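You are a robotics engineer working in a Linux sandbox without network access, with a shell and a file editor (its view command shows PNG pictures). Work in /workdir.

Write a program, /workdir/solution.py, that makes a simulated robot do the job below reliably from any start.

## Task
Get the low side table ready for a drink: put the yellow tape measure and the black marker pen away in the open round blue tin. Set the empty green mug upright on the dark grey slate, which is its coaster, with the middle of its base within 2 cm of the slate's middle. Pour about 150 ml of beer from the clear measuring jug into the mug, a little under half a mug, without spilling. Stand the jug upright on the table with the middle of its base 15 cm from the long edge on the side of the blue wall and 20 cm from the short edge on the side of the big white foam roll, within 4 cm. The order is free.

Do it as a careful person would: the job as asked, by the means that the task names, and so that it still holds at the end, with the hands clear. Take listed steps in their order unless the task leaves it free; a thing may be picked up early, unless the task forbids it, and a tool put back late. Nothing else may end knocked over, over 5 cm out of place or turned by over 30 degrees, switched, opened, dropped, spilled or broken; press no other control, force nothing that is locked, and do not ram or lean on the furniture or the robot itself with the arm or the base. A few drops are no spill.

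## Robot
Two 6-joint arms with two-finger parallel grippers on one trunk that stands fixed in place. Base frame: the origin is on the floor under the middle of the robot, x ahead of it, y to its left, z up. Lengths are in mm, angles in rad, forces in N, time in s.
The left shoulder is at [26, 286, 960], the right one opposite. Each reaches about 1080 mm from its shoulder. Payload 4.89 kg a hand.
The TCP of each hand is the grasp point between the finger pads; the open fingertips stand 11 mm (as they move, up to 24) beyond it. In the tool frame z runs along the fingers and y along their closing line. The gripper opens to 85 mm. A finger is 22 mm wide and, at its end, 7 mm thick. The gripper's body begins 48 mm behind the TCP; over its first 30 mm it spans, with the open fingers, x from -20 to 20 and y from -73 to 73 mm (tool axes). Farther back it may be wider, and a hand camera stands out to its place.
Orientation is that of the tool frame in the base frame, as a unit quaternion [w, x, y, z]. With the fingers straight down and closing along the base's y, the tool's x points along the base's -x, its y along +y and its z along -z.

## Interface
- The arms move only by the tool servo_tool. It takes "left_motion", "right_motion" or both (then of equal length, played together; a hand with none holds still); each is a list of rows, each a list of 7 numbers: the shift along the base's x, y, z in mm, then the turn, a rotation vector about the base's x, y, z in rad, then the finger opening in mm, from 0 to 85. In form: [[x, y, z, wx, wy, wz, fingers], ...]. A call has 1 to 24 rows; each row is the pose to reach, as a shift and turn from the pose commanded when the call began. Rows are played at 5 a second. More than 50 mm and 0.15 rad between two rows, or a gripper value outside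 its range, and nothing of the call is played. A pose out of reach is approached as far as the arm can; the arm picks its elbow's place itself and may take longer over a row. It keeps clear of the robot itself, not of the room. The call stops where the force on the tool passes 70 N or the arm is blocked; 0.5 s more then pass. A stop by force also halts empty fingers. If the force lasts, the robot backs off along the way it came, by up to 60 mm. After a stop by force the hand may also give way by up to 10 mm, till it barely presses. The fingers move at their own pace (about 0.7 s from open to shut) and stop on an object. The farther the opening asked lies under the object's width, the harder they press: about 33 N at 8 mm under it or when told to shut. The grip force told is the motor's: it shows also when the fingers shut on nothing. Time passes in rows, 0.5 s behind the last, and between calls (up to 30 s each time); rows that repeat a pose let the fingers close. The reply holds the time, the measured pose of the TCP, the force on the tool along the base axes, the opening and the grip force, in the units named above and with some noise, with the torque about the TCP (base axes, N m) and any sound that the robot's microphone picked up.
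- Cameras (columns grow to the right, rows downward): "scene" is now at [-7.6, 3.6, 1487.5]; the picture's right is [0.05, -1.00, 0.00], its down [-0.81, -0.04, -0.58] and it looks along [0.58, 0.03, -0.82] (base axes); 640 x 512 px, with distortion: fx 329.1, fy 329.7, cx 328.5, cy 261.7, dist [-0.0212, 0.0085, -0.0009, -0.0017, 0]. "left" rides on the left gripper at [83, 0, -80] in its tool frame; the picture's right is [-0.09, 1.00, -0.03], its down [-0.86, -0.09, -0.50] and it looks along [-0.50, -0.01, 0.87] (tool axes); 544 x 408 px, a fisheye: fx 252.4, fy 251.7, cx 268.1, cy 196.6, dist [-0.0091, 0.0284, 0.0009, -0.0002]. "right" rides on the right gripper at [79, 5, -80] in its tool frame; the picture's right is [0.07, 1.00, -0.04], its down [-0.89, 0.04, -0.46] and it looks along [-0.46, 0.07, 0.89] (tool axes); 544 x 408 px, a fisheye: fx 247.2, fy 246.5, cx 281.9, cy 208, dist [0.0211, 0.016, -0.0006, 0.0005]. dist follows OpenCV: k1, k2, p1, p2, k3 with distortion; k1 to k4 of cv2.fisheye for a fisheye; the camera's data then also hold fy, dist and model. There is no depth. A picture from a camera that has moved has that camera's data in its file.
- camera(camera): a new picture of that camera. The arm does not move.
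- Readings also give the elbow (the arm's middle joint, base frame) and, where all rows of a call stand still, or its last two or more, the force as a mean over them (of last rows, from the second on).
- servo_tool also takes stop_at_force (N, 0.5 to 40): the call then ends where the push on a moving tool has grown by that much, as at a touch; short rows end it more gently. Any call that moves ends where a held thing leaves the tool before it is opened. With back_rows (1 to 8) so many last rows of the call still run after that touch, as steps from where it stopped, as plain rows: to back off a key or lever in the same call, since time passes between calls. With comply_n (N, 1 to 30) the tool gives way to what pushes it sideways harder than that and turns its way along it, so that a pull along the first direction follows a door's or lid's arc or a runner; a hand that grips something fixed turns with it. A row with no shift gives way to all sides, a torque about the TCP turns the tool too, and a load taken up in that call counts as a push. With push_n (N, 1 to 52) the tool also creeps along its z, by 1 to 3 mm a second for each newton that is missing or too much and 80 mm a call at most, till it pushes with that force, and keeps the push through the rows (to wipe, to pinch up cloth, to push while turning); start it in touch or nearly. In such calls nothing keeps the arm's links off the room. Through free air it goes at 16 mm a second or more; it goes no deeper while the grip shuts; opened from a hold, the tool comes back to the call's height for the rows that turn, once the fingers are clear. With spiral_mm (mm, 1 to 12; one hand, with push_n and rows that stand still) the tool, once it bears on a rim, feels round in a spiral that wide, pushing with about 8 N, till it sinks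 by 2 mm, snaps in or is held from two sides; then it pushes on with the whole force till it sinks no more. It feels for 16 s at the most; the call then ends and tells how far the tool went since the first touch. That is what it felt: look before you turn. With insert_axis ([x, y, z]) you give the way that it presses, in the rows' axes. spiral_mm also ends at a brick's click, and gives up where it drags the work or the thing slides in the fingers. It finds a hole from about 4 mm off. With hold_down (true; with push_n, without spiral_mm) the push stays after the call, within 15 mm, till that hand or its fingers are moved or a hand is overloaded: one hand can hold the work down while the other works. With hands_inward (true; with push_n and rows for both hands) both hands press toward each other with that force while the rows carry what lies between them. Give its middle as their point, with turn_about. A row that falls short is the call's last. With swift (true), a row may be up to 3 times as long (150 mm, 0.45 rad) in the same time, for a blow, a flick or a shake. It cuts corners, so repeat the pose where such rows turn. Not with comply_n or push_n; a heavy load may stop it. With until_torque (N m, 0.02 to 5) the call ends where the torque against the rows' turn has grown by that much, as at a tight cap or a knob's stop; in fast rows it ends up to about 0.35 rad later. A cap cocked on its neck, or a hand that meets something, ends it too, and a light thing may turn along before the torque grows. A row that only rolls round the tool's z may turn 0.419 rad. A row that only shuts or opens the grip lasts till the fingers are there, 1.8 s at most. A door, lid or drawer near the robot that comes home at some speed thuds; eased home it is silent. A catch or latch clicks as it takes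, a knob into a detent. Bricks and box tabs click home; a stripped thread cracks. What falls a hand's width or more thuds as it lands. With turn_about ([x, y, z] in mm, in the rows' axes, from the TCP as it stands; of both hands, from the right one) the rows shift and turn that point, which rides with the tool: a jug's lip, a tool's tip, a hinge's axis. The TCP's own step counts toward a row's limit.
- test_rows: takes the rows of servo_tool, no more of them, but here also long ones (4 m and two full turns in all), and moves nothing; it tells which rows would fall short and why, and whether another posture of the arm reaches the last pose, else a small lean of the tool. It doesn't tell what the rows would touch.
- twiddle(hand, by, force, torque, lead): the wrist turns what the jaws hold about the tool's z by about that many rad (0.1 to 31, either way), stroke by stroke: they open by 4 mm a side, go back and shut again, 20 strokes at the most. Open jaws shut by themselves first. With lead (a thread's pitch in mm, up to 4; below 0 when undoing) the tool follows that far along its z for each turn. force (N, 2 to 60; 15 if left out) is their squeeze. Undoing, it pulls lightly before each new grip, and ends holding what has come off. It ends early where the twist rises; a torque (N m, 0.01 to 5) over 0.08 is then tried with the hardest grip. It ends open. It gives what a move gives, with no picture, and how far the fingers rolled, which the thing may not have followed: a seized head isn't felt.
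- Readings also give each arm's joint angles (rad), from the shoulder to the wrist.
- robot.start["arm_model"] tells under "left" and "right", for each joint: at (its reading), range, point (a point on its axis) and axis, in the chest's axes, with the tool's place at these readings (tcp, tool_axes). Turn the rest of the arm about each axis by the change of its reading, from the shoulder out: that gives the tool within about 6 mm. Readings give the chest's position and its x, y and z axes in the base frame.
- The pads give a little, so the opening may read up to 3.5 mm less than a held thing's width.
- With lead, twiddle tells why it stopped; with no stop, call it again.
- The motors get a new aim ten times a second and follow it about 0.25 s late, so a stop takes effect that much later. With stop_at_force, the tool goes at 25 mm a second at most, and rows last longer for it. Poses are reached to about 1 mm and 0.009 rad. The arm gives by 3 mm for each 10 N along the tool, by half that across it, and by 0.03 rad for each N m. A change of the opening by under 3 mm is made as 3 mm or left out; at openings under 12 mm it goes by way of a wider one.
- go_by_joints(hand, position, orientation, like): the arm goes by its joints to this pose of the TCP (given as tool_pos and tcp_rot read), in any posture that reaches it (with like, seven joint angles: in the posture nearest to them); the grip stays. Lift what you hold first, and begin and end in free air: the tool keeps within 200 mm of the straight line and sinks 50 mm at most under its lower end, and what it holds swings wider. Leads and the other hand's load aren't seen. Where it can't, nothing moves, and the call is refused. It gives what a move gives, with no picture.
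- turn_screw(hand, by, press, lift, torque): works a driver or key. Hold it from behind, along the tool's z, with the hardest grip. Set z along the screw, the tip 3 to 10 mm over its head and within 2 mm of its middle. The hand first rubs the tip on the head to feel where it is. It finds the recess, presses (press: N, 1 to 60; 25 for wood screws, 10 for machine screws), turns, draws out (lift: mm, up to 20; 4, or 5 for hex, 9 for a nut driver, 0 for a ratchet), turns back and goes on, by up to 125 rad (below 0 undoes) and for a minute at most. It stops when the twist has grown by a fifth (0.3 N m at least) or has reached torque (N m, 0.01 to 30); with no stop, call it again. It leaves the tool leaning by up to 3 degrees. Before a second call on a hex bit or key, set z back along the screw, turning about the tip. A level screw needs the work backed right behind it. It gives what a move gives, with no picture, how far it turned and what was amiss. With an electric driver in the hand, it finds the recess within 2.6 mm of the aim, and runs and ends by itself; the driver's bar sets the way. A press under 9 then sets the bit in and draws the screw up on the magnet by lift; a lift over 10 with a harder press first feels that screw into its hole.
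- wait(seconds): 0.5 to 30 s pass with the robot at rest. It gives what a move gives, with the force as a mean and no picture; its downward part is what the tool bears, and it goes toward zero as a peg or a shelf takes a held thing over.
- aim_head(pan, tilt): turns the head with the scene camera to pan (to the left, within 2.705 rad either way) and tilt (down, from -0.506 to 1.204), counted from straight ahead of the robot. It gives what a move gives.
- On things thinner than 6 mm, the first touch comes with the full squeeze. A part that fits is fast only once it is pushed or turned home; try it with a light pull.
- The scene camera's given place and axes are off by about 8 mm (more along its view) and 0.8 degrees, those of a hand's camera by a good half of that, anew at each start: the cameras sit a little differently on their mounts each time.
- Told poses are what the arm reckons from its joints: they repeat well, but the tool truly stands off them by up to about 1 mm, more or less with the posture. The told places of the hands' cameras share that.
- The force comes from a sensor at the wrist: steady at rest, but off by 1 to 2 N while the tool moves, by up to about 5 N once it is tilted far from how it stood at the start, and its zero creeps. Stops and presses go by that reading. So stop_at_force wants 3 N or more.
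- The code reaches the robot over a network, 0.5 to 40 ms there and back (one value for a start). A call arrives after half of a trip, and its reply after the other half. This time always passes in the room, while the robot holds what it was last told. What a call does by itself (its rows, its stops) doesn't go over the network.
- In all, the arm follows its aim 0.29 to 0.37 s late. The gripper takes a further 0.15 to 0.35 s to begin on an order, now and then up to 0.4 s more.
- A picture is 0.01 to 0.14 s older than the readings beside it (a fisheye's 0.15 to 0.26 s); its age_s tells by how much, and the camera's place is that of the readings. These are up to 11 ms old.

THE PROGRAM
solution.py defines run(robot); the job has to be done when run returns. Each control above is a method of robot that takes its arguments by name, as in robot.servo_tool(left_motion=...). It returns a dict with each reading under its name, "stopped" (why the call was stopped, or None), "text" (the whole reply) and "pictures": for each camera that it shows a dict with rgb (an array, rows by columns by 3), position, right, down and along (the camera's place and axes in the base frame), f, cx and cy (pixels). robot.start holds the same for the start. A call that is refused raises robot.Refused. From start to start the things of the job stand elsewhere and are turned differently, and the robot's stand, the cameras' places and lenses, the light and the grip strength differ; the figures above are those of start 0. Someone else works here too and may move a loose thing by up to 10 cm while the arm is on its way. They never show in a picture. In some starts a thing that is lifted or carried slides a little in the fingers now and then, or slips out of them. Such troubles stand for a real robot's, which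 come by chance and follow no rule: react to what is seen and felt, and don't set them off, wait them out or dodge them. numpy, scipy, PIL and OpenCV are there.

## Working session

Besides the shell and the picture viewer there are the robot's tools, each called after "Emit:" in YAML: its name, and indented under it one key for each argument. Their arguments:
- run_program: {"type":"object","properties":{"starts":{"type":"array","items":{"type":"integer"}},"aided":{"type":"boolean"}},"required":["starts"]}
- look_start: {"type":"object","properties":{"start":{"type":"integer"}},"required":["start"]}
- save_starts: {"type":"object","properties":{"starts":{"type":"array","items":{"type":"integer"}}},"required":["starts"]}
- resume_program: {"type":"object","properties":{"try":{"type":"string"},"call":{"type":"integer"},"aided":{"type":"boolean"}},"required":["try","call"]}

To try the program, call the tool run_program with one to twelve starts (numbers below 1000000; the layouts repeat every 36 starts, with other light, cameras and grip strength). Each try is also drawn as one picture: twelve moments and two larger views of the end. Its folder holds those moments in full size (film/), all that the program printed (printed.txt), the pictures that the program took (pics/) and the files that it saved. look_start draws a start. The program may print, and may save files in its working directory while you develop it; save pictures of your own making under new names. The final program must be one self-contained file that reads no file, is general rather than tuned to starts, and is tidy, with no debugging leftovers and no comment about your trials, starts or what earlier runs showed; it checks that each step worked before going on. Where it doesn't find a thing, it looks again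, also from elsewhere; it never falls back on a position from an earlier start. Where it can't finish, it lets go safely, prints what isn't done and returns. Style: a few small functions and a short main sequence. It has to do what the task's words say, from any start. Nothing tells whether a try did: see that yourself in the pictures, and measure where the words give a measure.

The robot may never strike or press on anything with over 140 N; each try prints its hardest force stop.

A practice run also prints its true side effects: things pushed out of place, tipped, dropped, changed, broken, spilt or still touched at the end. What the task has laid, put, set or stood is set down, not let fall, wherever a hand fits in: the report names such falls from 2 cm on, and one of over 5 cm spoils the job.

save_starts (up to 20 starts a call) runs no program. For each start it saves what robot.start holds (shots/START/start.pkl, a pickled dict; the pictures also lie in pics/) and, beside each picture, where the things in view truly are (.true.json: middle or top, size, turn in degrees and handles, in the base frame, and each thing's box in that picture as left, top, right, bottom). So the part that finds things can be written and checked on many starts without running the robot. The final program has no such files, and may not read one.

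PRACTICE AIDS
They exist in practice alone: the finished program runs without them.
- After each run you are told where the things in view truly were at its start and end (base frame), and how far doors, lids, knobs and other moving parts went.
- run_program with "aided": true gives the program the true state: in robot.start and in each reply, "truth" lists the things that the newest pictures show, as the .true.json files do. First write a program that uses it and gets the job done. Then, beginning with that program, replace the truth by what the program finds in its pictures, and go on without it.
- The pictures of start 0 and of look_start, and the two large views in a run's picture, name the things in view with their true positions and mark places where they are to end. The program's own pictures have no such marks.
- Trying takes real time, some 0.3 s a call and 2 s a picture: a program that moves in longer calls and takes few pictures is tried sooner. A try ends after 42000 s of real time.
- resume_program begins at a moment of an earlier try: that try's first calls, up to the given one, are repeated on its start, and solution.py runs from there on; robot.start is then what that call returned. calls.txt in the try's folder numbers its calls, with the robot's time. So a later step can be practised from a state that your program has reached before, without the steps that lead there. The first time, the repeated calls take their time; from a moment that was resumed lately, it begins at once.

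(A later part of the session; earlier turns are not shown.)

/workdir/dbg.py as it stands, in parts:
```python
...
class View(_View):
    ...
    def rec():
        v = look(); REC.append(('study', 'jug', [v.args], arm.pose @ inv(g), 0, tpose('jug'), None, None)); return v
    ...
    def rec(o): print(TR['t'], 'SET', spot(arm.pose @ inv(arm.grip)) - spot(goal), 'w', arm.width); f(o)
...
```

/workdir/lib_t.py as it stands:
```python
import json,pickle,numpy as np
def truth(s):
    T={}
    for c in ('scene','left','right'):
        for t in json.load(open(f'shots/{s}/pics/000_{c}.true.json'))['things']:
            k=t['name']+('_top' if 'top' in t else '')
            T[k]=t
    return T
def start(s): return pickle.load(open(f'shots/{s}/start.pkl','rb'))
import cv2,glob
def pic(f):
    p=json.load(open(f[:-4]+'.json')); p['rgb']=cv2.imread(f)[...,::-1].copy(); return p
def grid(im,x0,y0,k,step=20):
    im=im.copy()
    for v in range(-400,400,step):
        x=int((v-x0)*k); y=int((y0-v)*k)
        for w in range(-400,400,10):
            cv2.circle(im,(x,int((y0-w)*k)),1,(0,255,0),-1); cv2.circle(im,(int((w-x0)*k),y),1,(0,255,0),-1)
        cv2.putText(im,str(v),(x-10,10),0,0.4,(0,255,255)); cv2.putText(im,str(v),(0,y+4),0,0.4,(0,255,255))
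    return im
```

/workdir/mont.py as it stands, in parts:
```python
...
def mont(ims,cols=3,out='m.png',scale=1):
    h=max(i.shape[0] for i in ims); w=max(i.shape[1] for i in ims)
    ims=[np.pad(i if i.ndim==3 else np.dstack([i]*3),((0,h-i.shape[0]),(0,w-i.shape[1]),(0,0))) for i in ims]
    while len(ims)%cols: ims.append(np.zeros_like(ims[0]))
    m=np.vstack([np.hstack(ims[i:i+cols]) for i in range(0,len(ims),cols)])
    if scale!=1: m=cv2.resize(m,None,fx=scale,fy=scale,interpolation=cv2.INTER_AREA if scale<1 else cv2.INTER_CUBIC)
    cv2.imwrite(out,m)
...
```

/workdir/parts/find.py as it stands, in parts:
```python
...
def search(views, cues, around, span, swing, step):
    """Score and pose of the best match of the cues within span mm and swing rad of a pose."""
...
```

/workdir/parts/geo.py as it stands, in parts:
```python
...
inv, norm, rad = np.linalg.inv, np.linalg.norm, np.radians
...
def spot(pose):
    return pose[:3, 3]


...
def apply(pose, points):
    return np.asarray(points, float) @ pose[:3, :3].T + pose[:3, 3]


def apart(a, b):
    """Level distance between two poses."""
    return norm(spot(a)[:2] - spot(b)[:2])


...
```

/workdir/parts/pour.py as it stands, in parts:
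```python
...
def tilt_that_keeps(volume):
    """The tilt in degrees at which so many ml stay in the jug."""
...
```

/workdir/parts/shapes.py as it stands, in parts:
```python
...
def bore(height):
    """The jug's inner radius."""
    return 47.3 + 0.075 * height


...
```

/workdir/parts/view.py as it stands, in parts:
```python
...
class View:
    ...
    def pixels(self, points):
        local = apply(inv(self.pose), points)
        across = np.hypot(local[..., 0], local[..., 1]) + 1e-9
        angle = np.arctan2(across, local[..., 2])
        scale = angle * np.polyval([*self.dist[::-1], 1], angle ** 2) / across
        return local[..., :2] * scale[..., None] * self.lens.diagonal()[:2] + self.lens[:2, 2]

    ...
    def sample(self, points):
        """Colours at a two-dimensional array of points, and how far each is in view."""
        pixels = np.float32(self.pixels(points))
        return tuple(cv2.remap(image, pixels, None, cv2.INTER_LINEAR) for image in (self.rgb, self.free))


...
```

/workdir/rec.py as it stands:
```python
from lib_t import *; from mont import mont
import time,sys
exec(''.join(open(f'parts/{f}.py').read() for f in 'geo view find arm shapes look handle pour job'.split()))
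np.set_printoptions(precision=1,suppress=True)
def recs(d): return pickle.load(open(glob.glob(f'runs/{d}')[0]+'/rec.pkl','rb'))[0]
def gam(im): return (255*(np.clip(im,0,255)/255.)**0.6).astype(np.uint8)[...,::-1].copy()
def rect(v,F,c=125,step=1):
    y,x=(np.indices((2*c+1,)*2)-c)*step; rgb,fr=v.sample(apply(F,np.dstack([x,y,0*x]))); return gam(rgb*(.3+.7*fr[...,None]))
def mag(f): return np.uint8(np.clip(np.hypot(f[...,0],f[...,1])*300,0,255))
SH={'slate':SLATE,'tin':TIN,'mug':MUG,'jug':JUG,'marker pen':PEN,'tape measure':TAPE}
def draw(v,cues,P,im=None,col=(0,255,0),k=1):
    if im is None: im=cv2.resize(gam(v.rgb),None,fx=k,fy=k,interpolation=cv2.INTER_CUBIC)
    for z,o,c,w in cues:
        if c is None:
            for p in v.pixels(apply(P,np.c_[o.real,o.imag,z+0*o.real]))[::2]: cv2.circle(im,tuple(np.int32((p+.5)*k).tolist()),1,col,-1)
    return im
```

View /workdir/m.png

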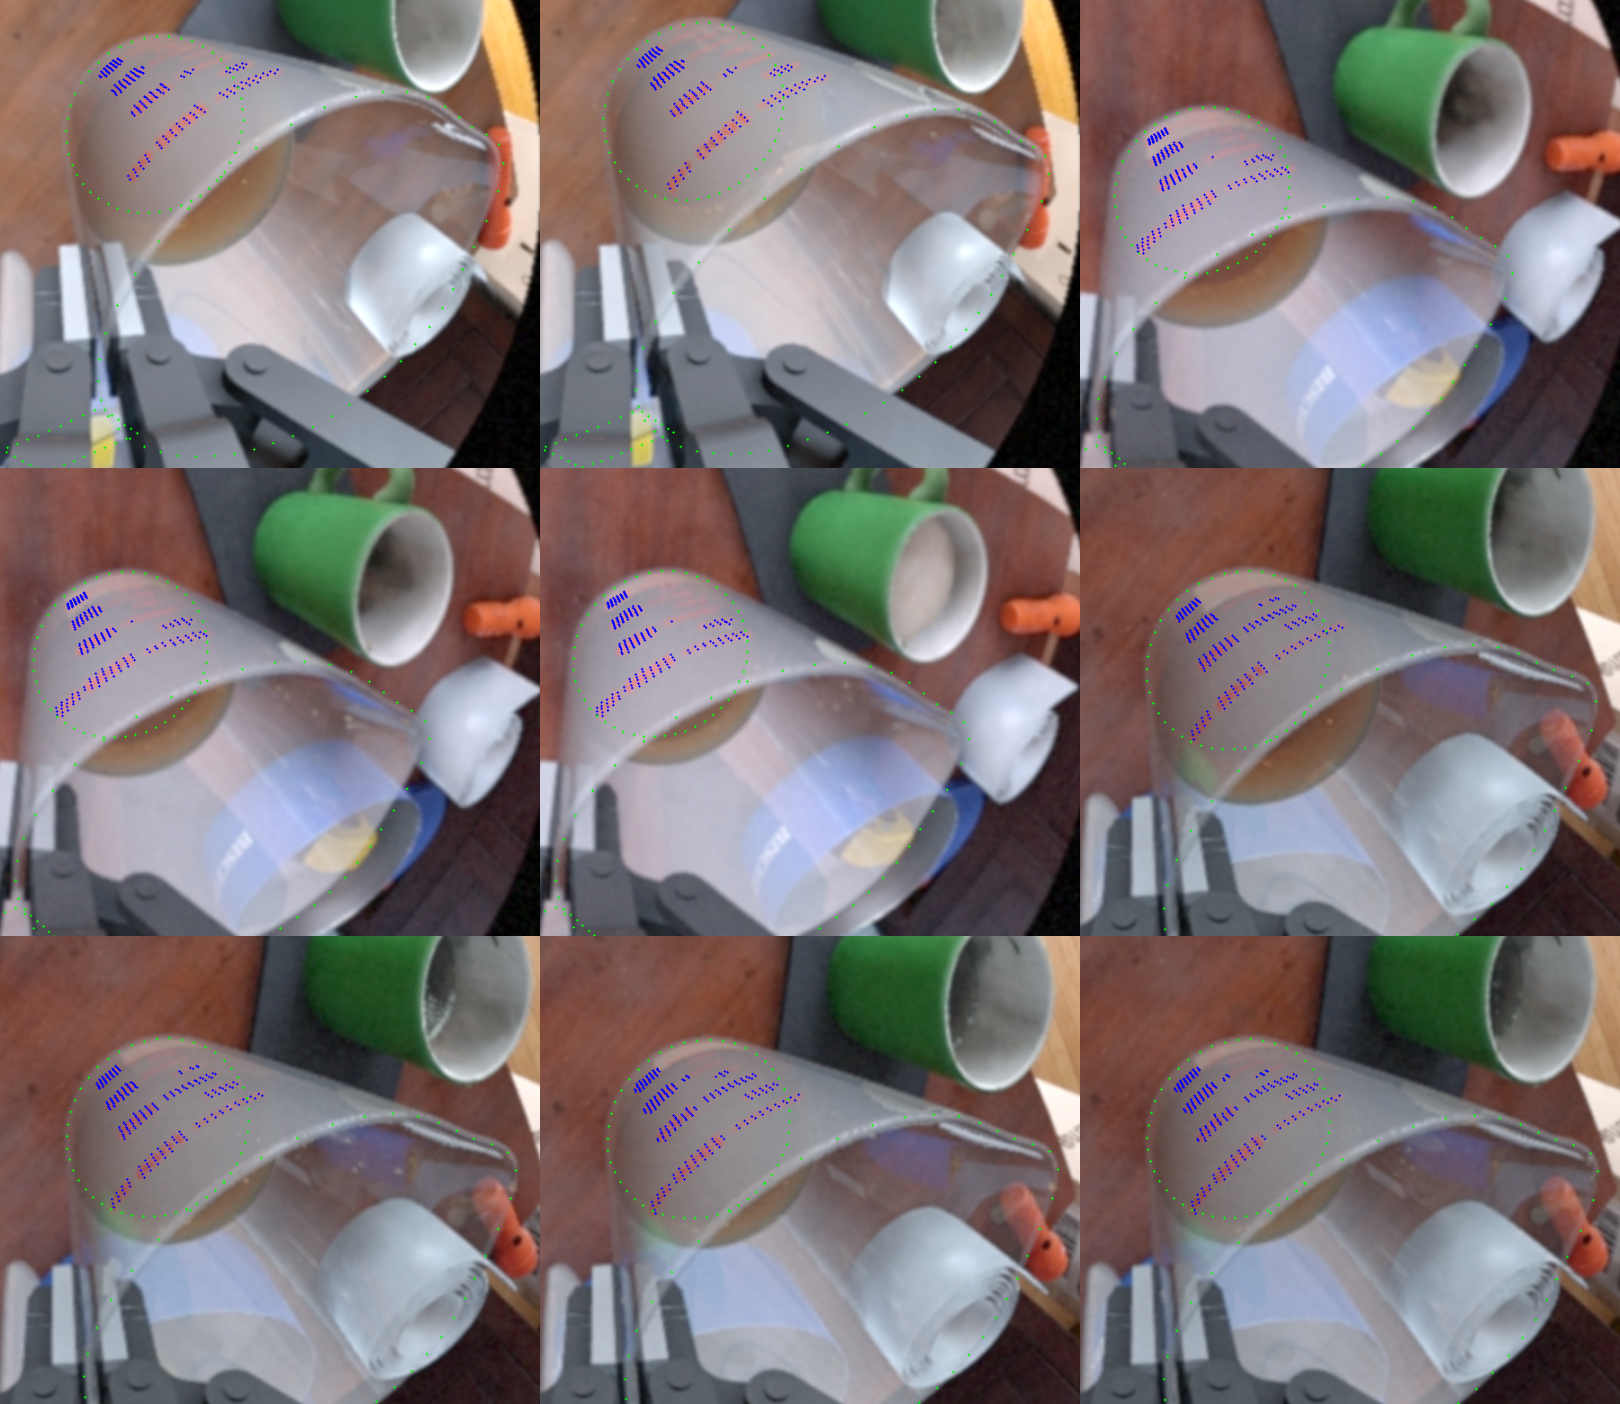

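```bash
cd /workdir && cat > t.py <<'P'
from rec import *
import rec
for D in (6,9,10,11,12):
    rec.STREAM_DEPTH=D; print(D,[round(tilt_that_keeps(v),1) for v in (450,340,265,269,237,193,191,187,100)])
for d in sorted(glob.glob('runs/015*')):
    for r in recs(d[5:]):
        if r[0]!='confirm': continue
        v=View(*r[2][0]); sh=SH[r[1]]; out=[]
        for cues in ([(h,p,None,1) for h,p,c,_ in sh.cues if c is None][:1],sh.cues[:1],sh.cues):
            a=search([v],cues,r[3],4,min(sh.swing,.1),2)[0]; b=search([v],cues,r[3],120,sh.swing,2)[0]; out.append('%.2f %.2f |'%(a,a/b))
        print(d[9:],r[1][:4],'w%2.0f'%r[2][0][2],*out,'moved %.0f'%apart(r[3],r[5]))
P
python3 t.py
```

```text
6 [54.1, 58.7, 62.1, 61.9, 63.5, 65.7, 65.8, 66.1, 71.3]
9 [55.8, 60.4, 63.9, 63.7, 65.2, 67.5, 67.6, 67.8, 73.1]
10 [56.4, 61.0, 64.5, 64.3, 65.8, 68.1, 68.2, 68.4, 73.7]
11 [57.0, 61.6, 65.1, 64.9, 66.4, 68.7, 68.8, 69.0, 74.3]
12 [57.6, 62.2, 65.7, 65.5, 67.1, 69.3, 69.4, 69.7, 74.9]
start3 mug w85 0.69 1.00 | 0.69 1.00 | 0.92 1.01 | moved 3
start3 mug w34 0.40 1.00 | 0.40 1.00 | 0.57 0.75 | moved 3
start3 slat w 6 0.45 1.00 | 0.45 1.00 | 0.82 1.00 | moved 2
start3 mark w85 0.60 1.00 | 0.60 1.00 | 1.01 1.00 | moved 2
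start3 mark w40 0.46 1.00 | 0.46 1.00 | 1.03 0.99 | moved 2
start3 tin w15 0.52 1.00 | 0.52 1.00 | 0.53 1.00 | moved 2
start3 tape w85 0.67 1.00 | 0.36 1.00 | 1.41 1.00 | moved 3
start3 tape w53 0.30 0.63 | 0.35 0.95 | 1.13 0.95 | moved 3
start3 tin w38 0.52 1.00 | 0.52 1.00 | 0.52 1.00 | moved 2
start3 jug w85 0.52 1.00 | 0.52 1.00 | 0.71 0.99 | moved 1
start3 jug w36 0.33 0.98 | 0.33 0.98 | 0.46 1.00 | moved 1
start3 mug w 4 0.56 1.00 | 0.56 1.00 | 0.84 0.84 | moved 2
start3 mug w 4 0.51 0.99 | 0.51 0.99 | 0.79 0.82 | moved 2
start3 jug w85 0.54 0.99 | 0.54 0.99 | 0.76 1.00 | moved 1
start3 jug w36 0.33 0.99 | 0.33 0.99 | 0.46 1.00 | moved 1
start33 mug w85 0.18 0.27 | 0.18 0.27 | 0.31 0.29 | moved 103
start33 mug w85 0.70 1.00 | 0.70 1.00 | 0.93 0.97 | moved 3
start33 mug w34 0.42 1.00 | 0.42 1.00 | 0.62 0.78 | moved 3
start33 slat w 6 0.45 1.00 | 0.45 1.00 | 0.76 1.00 | moved 2
start33 mark w85 0.60 1.00 | 0.60 1.00 | 1.02 1.00 | moved 3
start33 mark w40 0.47 1.00 | 0.47 1.00 | 1.05 1.00 | moved 3
start33 tin w15 0.41 1.00 | 0.41 1.00 | 0.41 1.00 | moved 3
start33 tape w85 0.70 1.00 | 0.36 1.00 | 1.41 1.00 | moved 4
start33 tape w53 0.37 0.91 | 0.36 1.00 | 1.10 0.99 | moved 4
start33 tin w38 0.47 1.00 | 0.47 1.00 | 0.47 1.00 | moved 3
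start33 jug w85 0.55 1.00 | 0.55 1.00 | 0.70 0.99 | moved 0
start33 jug w36 0.32 1.00 | 0.32 1.00 | 0.43 0.99 | moved 0
start33 mug w 4 0.46 0.99 | 0.46 0.99 | 0.72 0.78 | moved 3
start4 mug w85 0.66 1.00 | 0.66 1.00 | 0.91 0.97 | moved 5
start4 mug w34 0.40 1.00 | 0.40 1.00 | 0.69 0.93 | moved 5
start4 slat w 6 0.53 1.00 | 0.53 1.00 | 0.83 1.00 | moved 1
start4 mark w85 0.63 1.00 | 0.63 1.00 | 1.02 1.00 | moved 2
start4 mark w41 0.46 0.96 | 0.46 0.96 | 1.06 0.96 | moved 2
start4 tin w15 0.53 1.00 | 0.53 1.00 | 0.53 1.00 | moved 3
start4 tape w85 0.61 1.00 | 0.35 0.95 | 1.35 1.00 | moved 2
start4 tape w53 0.31 0.79 | 0.34 0.92 | 1.06 0.99 | moved 2
start4 tin w38 0.57 1.00 | 0.57 1.00 | 0.57 1.00 | moved 3
start4 jug w85 0.54 0.99 | 0.54 0.99 | 0.72 1.00 | moved 3
start4 jug w36 0.31 0.95 | 0.31 0.95 | 0.45 1.00 | moved 3
start4 mug w 3 0.76 1.00 | 0.76 1.00 | 1.26 1.00 | moved 3
start4 mug w 3 0.76 1.00 | 0.76 1.00 | 1.27 1.01 | moved 3
start8 mug w85 0.74 1.00 | 0.74 1.00 | 1.02 0.98 | moved 3
start8 mug w85 0.73 1.00 | 0.73 1.00 | 1.03 0.97 | moved 2
start8 mug w34 0.39 1.00 | 0.39 1.00 | 0.63 0.81 | moved 2
start8 slat w 6 0.55 1.00 | 0.55 1.00 | 0.86 1.00 | moved 2
start8 mark w85 0.63 1.00 | 0.63 1.00 | 1.09 1.00 | moved 2
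start8 mark w40 0.47 0.99 | 0.47 0.99 | 1.06 1.00 | moved 2
start8 tin w15 0.54 1.00 | 0.54 1.00 | 0.55 1.00 | moved 0
start8 tape w85 0.63 1.00 | 0.36 1.00 | 1.38 0.99 | moved 2
start8 tape w53 0.37 1.00 | 0.36 0.98 | 1.16 0.99 | moved 2
start8 tin w38 0.57 1.00 | 0.57 1.00 | 0.57 1.00 | moved 3
start8 jug w85 0.52 1.00 | 0.52 1.00 | 0.70 0.99 | moved 2
start8 jug w36 0.36 1.00 | 0.36 1.00 | 0.49 1.01 | moved 2
start8 jug w85 0.56 0.99 | 0.56 0.99 | 0.74 0.99 | moved 1
start8 jug w36 0.28 0.86 | 0.28 0.86 | 0.43 0.98 | moved 1
start8 mug w 3 0.50 0.98 | 0.50 0.98 | 0.74 0.79 | moved 4
start8 jug w85 0.55 1.00 | 0.55 1.00 | 0.78 0.99 | moved 1
start8 jug w36 0.28 0.85 | 0.28 0.85 | 0.42 0.97 | moved 1
start8 mug w 3 0.52 0.99 | 0.52 0.99 | 0.76 0.79 | moved 3
```

```bash
cd /workdir && cat > t.py <<'P'
from rec import *
ims=[]
for d in sorted(glob.glob('runs/01[345]*')):
    R=[r for r in recs(d[5:]) if r[1]=='jug' and r[0]=='confirm' and r[2][0][2]>80]
    for r in R[:2] if d[-2:] in('18','34','t3') or '5_start8' in d else R[:1]:
        a=r[2][0]; v=View(*a); P=r[3]
        raw=np.asarray(a[0]['rgb'],float); x,y=np.int32(v.pixels(apply(P,[0,0,70]))); im=cv2.resize(gam(raw*1.3),None,fx=2,fy=2,interpolation=cv2.INTER_CUBIC)
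        heights = np.arange(100, -4, -0.4); camera = spot(inv(P) @ v.pose)
        wall = np.outer(bore(heights), -np.exp(1j * (np.arctan2(camera[1], camera[0]) + np.linspace(-1.2, 1.2, 120))))
        rgb,_=v.sample(apply(P, np.dstack([wall.real, wall.imag, heights[:, None] + 0 * wall.real])))
        im=np.hstack([im[2*y-130:2*y+130,2*x-130:2*x+130],gam(rgb*1.3)]); cv2.putText(im,d[7:],(5,20),0,.6,(0,255,255)); ims.append(im)
mont(ims,4)
P
python3 t.py
```

```text
(no output)
```

View /workdir/m.png

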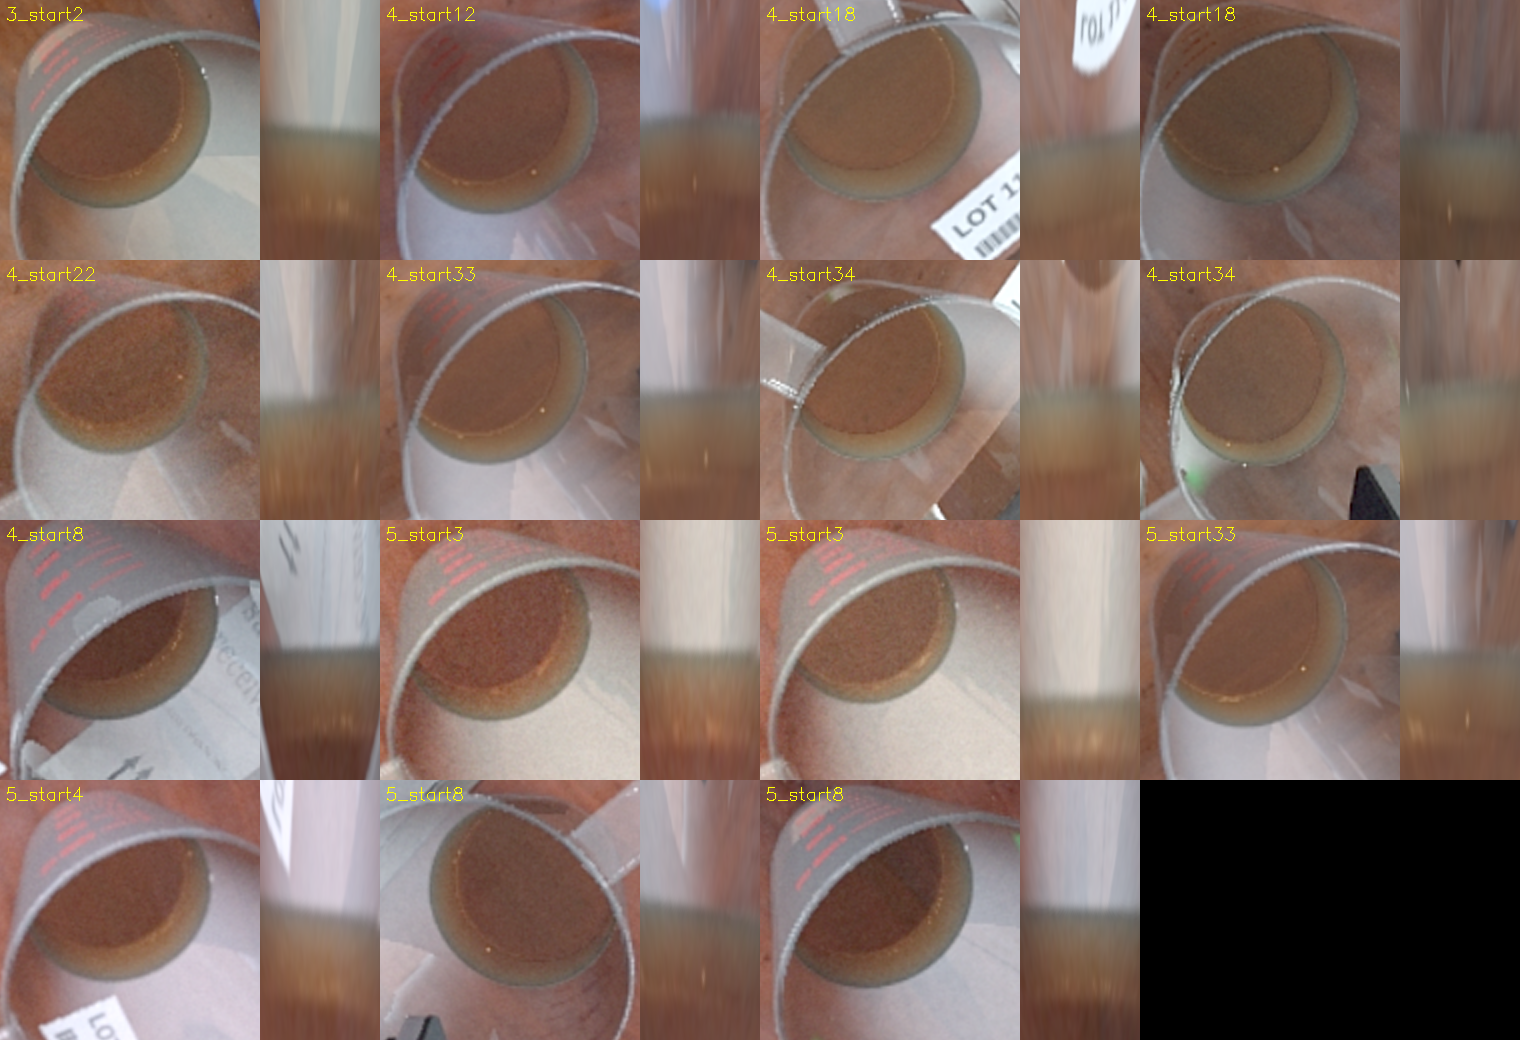

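```bash
cd /workdir && cat > t.py <<'P'
from rec import *
def beer(view, jug, f):
    heights = np.arange(8, 120, 0.25)
    camera = spot(inv(jug) @ view.pose)
    wall = np.outer(bore(heights), -np.exp(1j * (np.arctan2(camera[1], camera[0]) + np.linspace(-.9, .9, 60))))
    rgb, free = view.sample(apply(jug, np.dstack([wall.real, wall.imag, heights[:, None] + 0 * wall.real])))
    rise = np.gradient(cv2.GaussianBlur(np.log(rgb + 4)@f, (0, 0), 2), heights, axis=0)
    edge = (np.tanh(10 * rise) * free).mean(1)
    level = heights[edge.argmax()]; o=edge[np.abs(heights-level)>7].max()
    return '%3.0f(%.2f/%.2f)'%(np.pi * bore(level / 2) ** 2 * (level - 3) / 1000,edge.max(),o)
for d in sorted(glob.glob('runs/01[345]*')):
    R=[r for r in recs(d[5:]) if r[1]=='jug' and r[0]=='confirm' and r[2][0][2]>80]
    for r in R[:3]:
        v=View(*r[2][0]); print(d[7:].ljust(10),*[beer(v,r[3],np.array(f,float)) for f in ((0,0,1),(1,0,0),(2,-1,0),(2,-2,1),(3,-2,0))])
P
python3 t.py
```

```text
3_start2   347(0.89/0.35) 349(0.81/0.33) 349(0.80/0.22) 347(0.87/0.11) 349(0.79/0.17)
4_start12  375(0.35/0.33) 384(0.42/0.16) 390(0.64/0.12) 388(0.70/0.10) 392(0.77/0.14)
4_start18  548(0.42/0.23) 333(0.38/0.37) 327(0.59/0.27) 325(0.61/0.31) 325(0.74/0.22)
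4_start18   75(0.30/0.24)  75(0.27/0.14) 331(0.36/0.18) 325(0.44/0.14) 335(0.64/0.12)
4_start18   85(0.35/0.25)  85(0.31/0.14) 331(0.37/0.22) 327(0.44/0.19) 335(0.64/0.14)
4_start22  311(0.53/0.30) 319(0.44/0.08) 323(0.48/0.07) 321(0.57/0.08) 327(0.52/0.10)
4_start33  335(0.57/0.30) 341(0.58/0.19) 343(0.65/0.11) 341(0.69/0.10) 345(0.70/0.08)
4_start33  339(0.58/0.31) 343(0.57/0.22) 343(0.62/0.13) 343(0.67/0.10) 345(0.66/0.11)
4_start33  343(0.58/0.31) 349(0.56/0.20) 351(0.62/0.10) 349(0.67/0.08) 351(0.66/0.11)
4_start34   97(0.36/0.28) 345(0.26/0.20) 351(0.50/0.14) 347(0.53/0.16) 353(0.69/0.14)
4_start34  112(0.24/0.19) 112(0.20/0.14) 392(0.27/0.11) 394(0.28/0.10) 373(0.50/0.13)
4_start8   347(0.97/0.51) 349(0.95/0.46) 349(0.94/0.32) 349(0.96/0.23) 349(0.93/0.20)
4_start8   343(0.97/0.46) 343(0.95/0.45) 345(0.94/0.31) 343(0.96/0.21) 345(0.93/0.20)
4_start8   349(0.97/0.51) 351(0.96/0.45) 351(0.95/0.30) 349(0.97/0.21) 351(0.94/0.17)
5_start3   337(0.90/0.41) 339(0.80/0.37) 341(0.76/0.23) 339(0.84/0.09) 343(0.71/0.10)
5_start3   193(0.85/0.25) 195(0.73/0.14) 197(0.68/0.05) 195(0.78/0.05) 199(0.62/0.05)
5_start33  333(0.52/0.29) 339(0.57/0.20) 341(0.66/0.11) 339(0.69/0.08) 343(0.72/0.07)
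5_start4   339(0.80/0.39) 343(0.68/0.34) 345(0.63/0.20) 343(0.72/0.09) 347(0.59/0.08)
5_start8   343(0.51/0.26) 353(0.57/0.12) 355(0.68/0.08) 351(0.73/0.11) 357(0.76/0.09)
5_start8   345(0.93/0.57) 347(0.90/0.50) 349(0.89/0.33) 347(0.92/0.24) 349(0.88/0.16)
5_start8   187(0.89/0.40) 191(0.84/0.29) 191(0.83/0.18) 191(0.88/0.18) 193(0.82/0.06)
```

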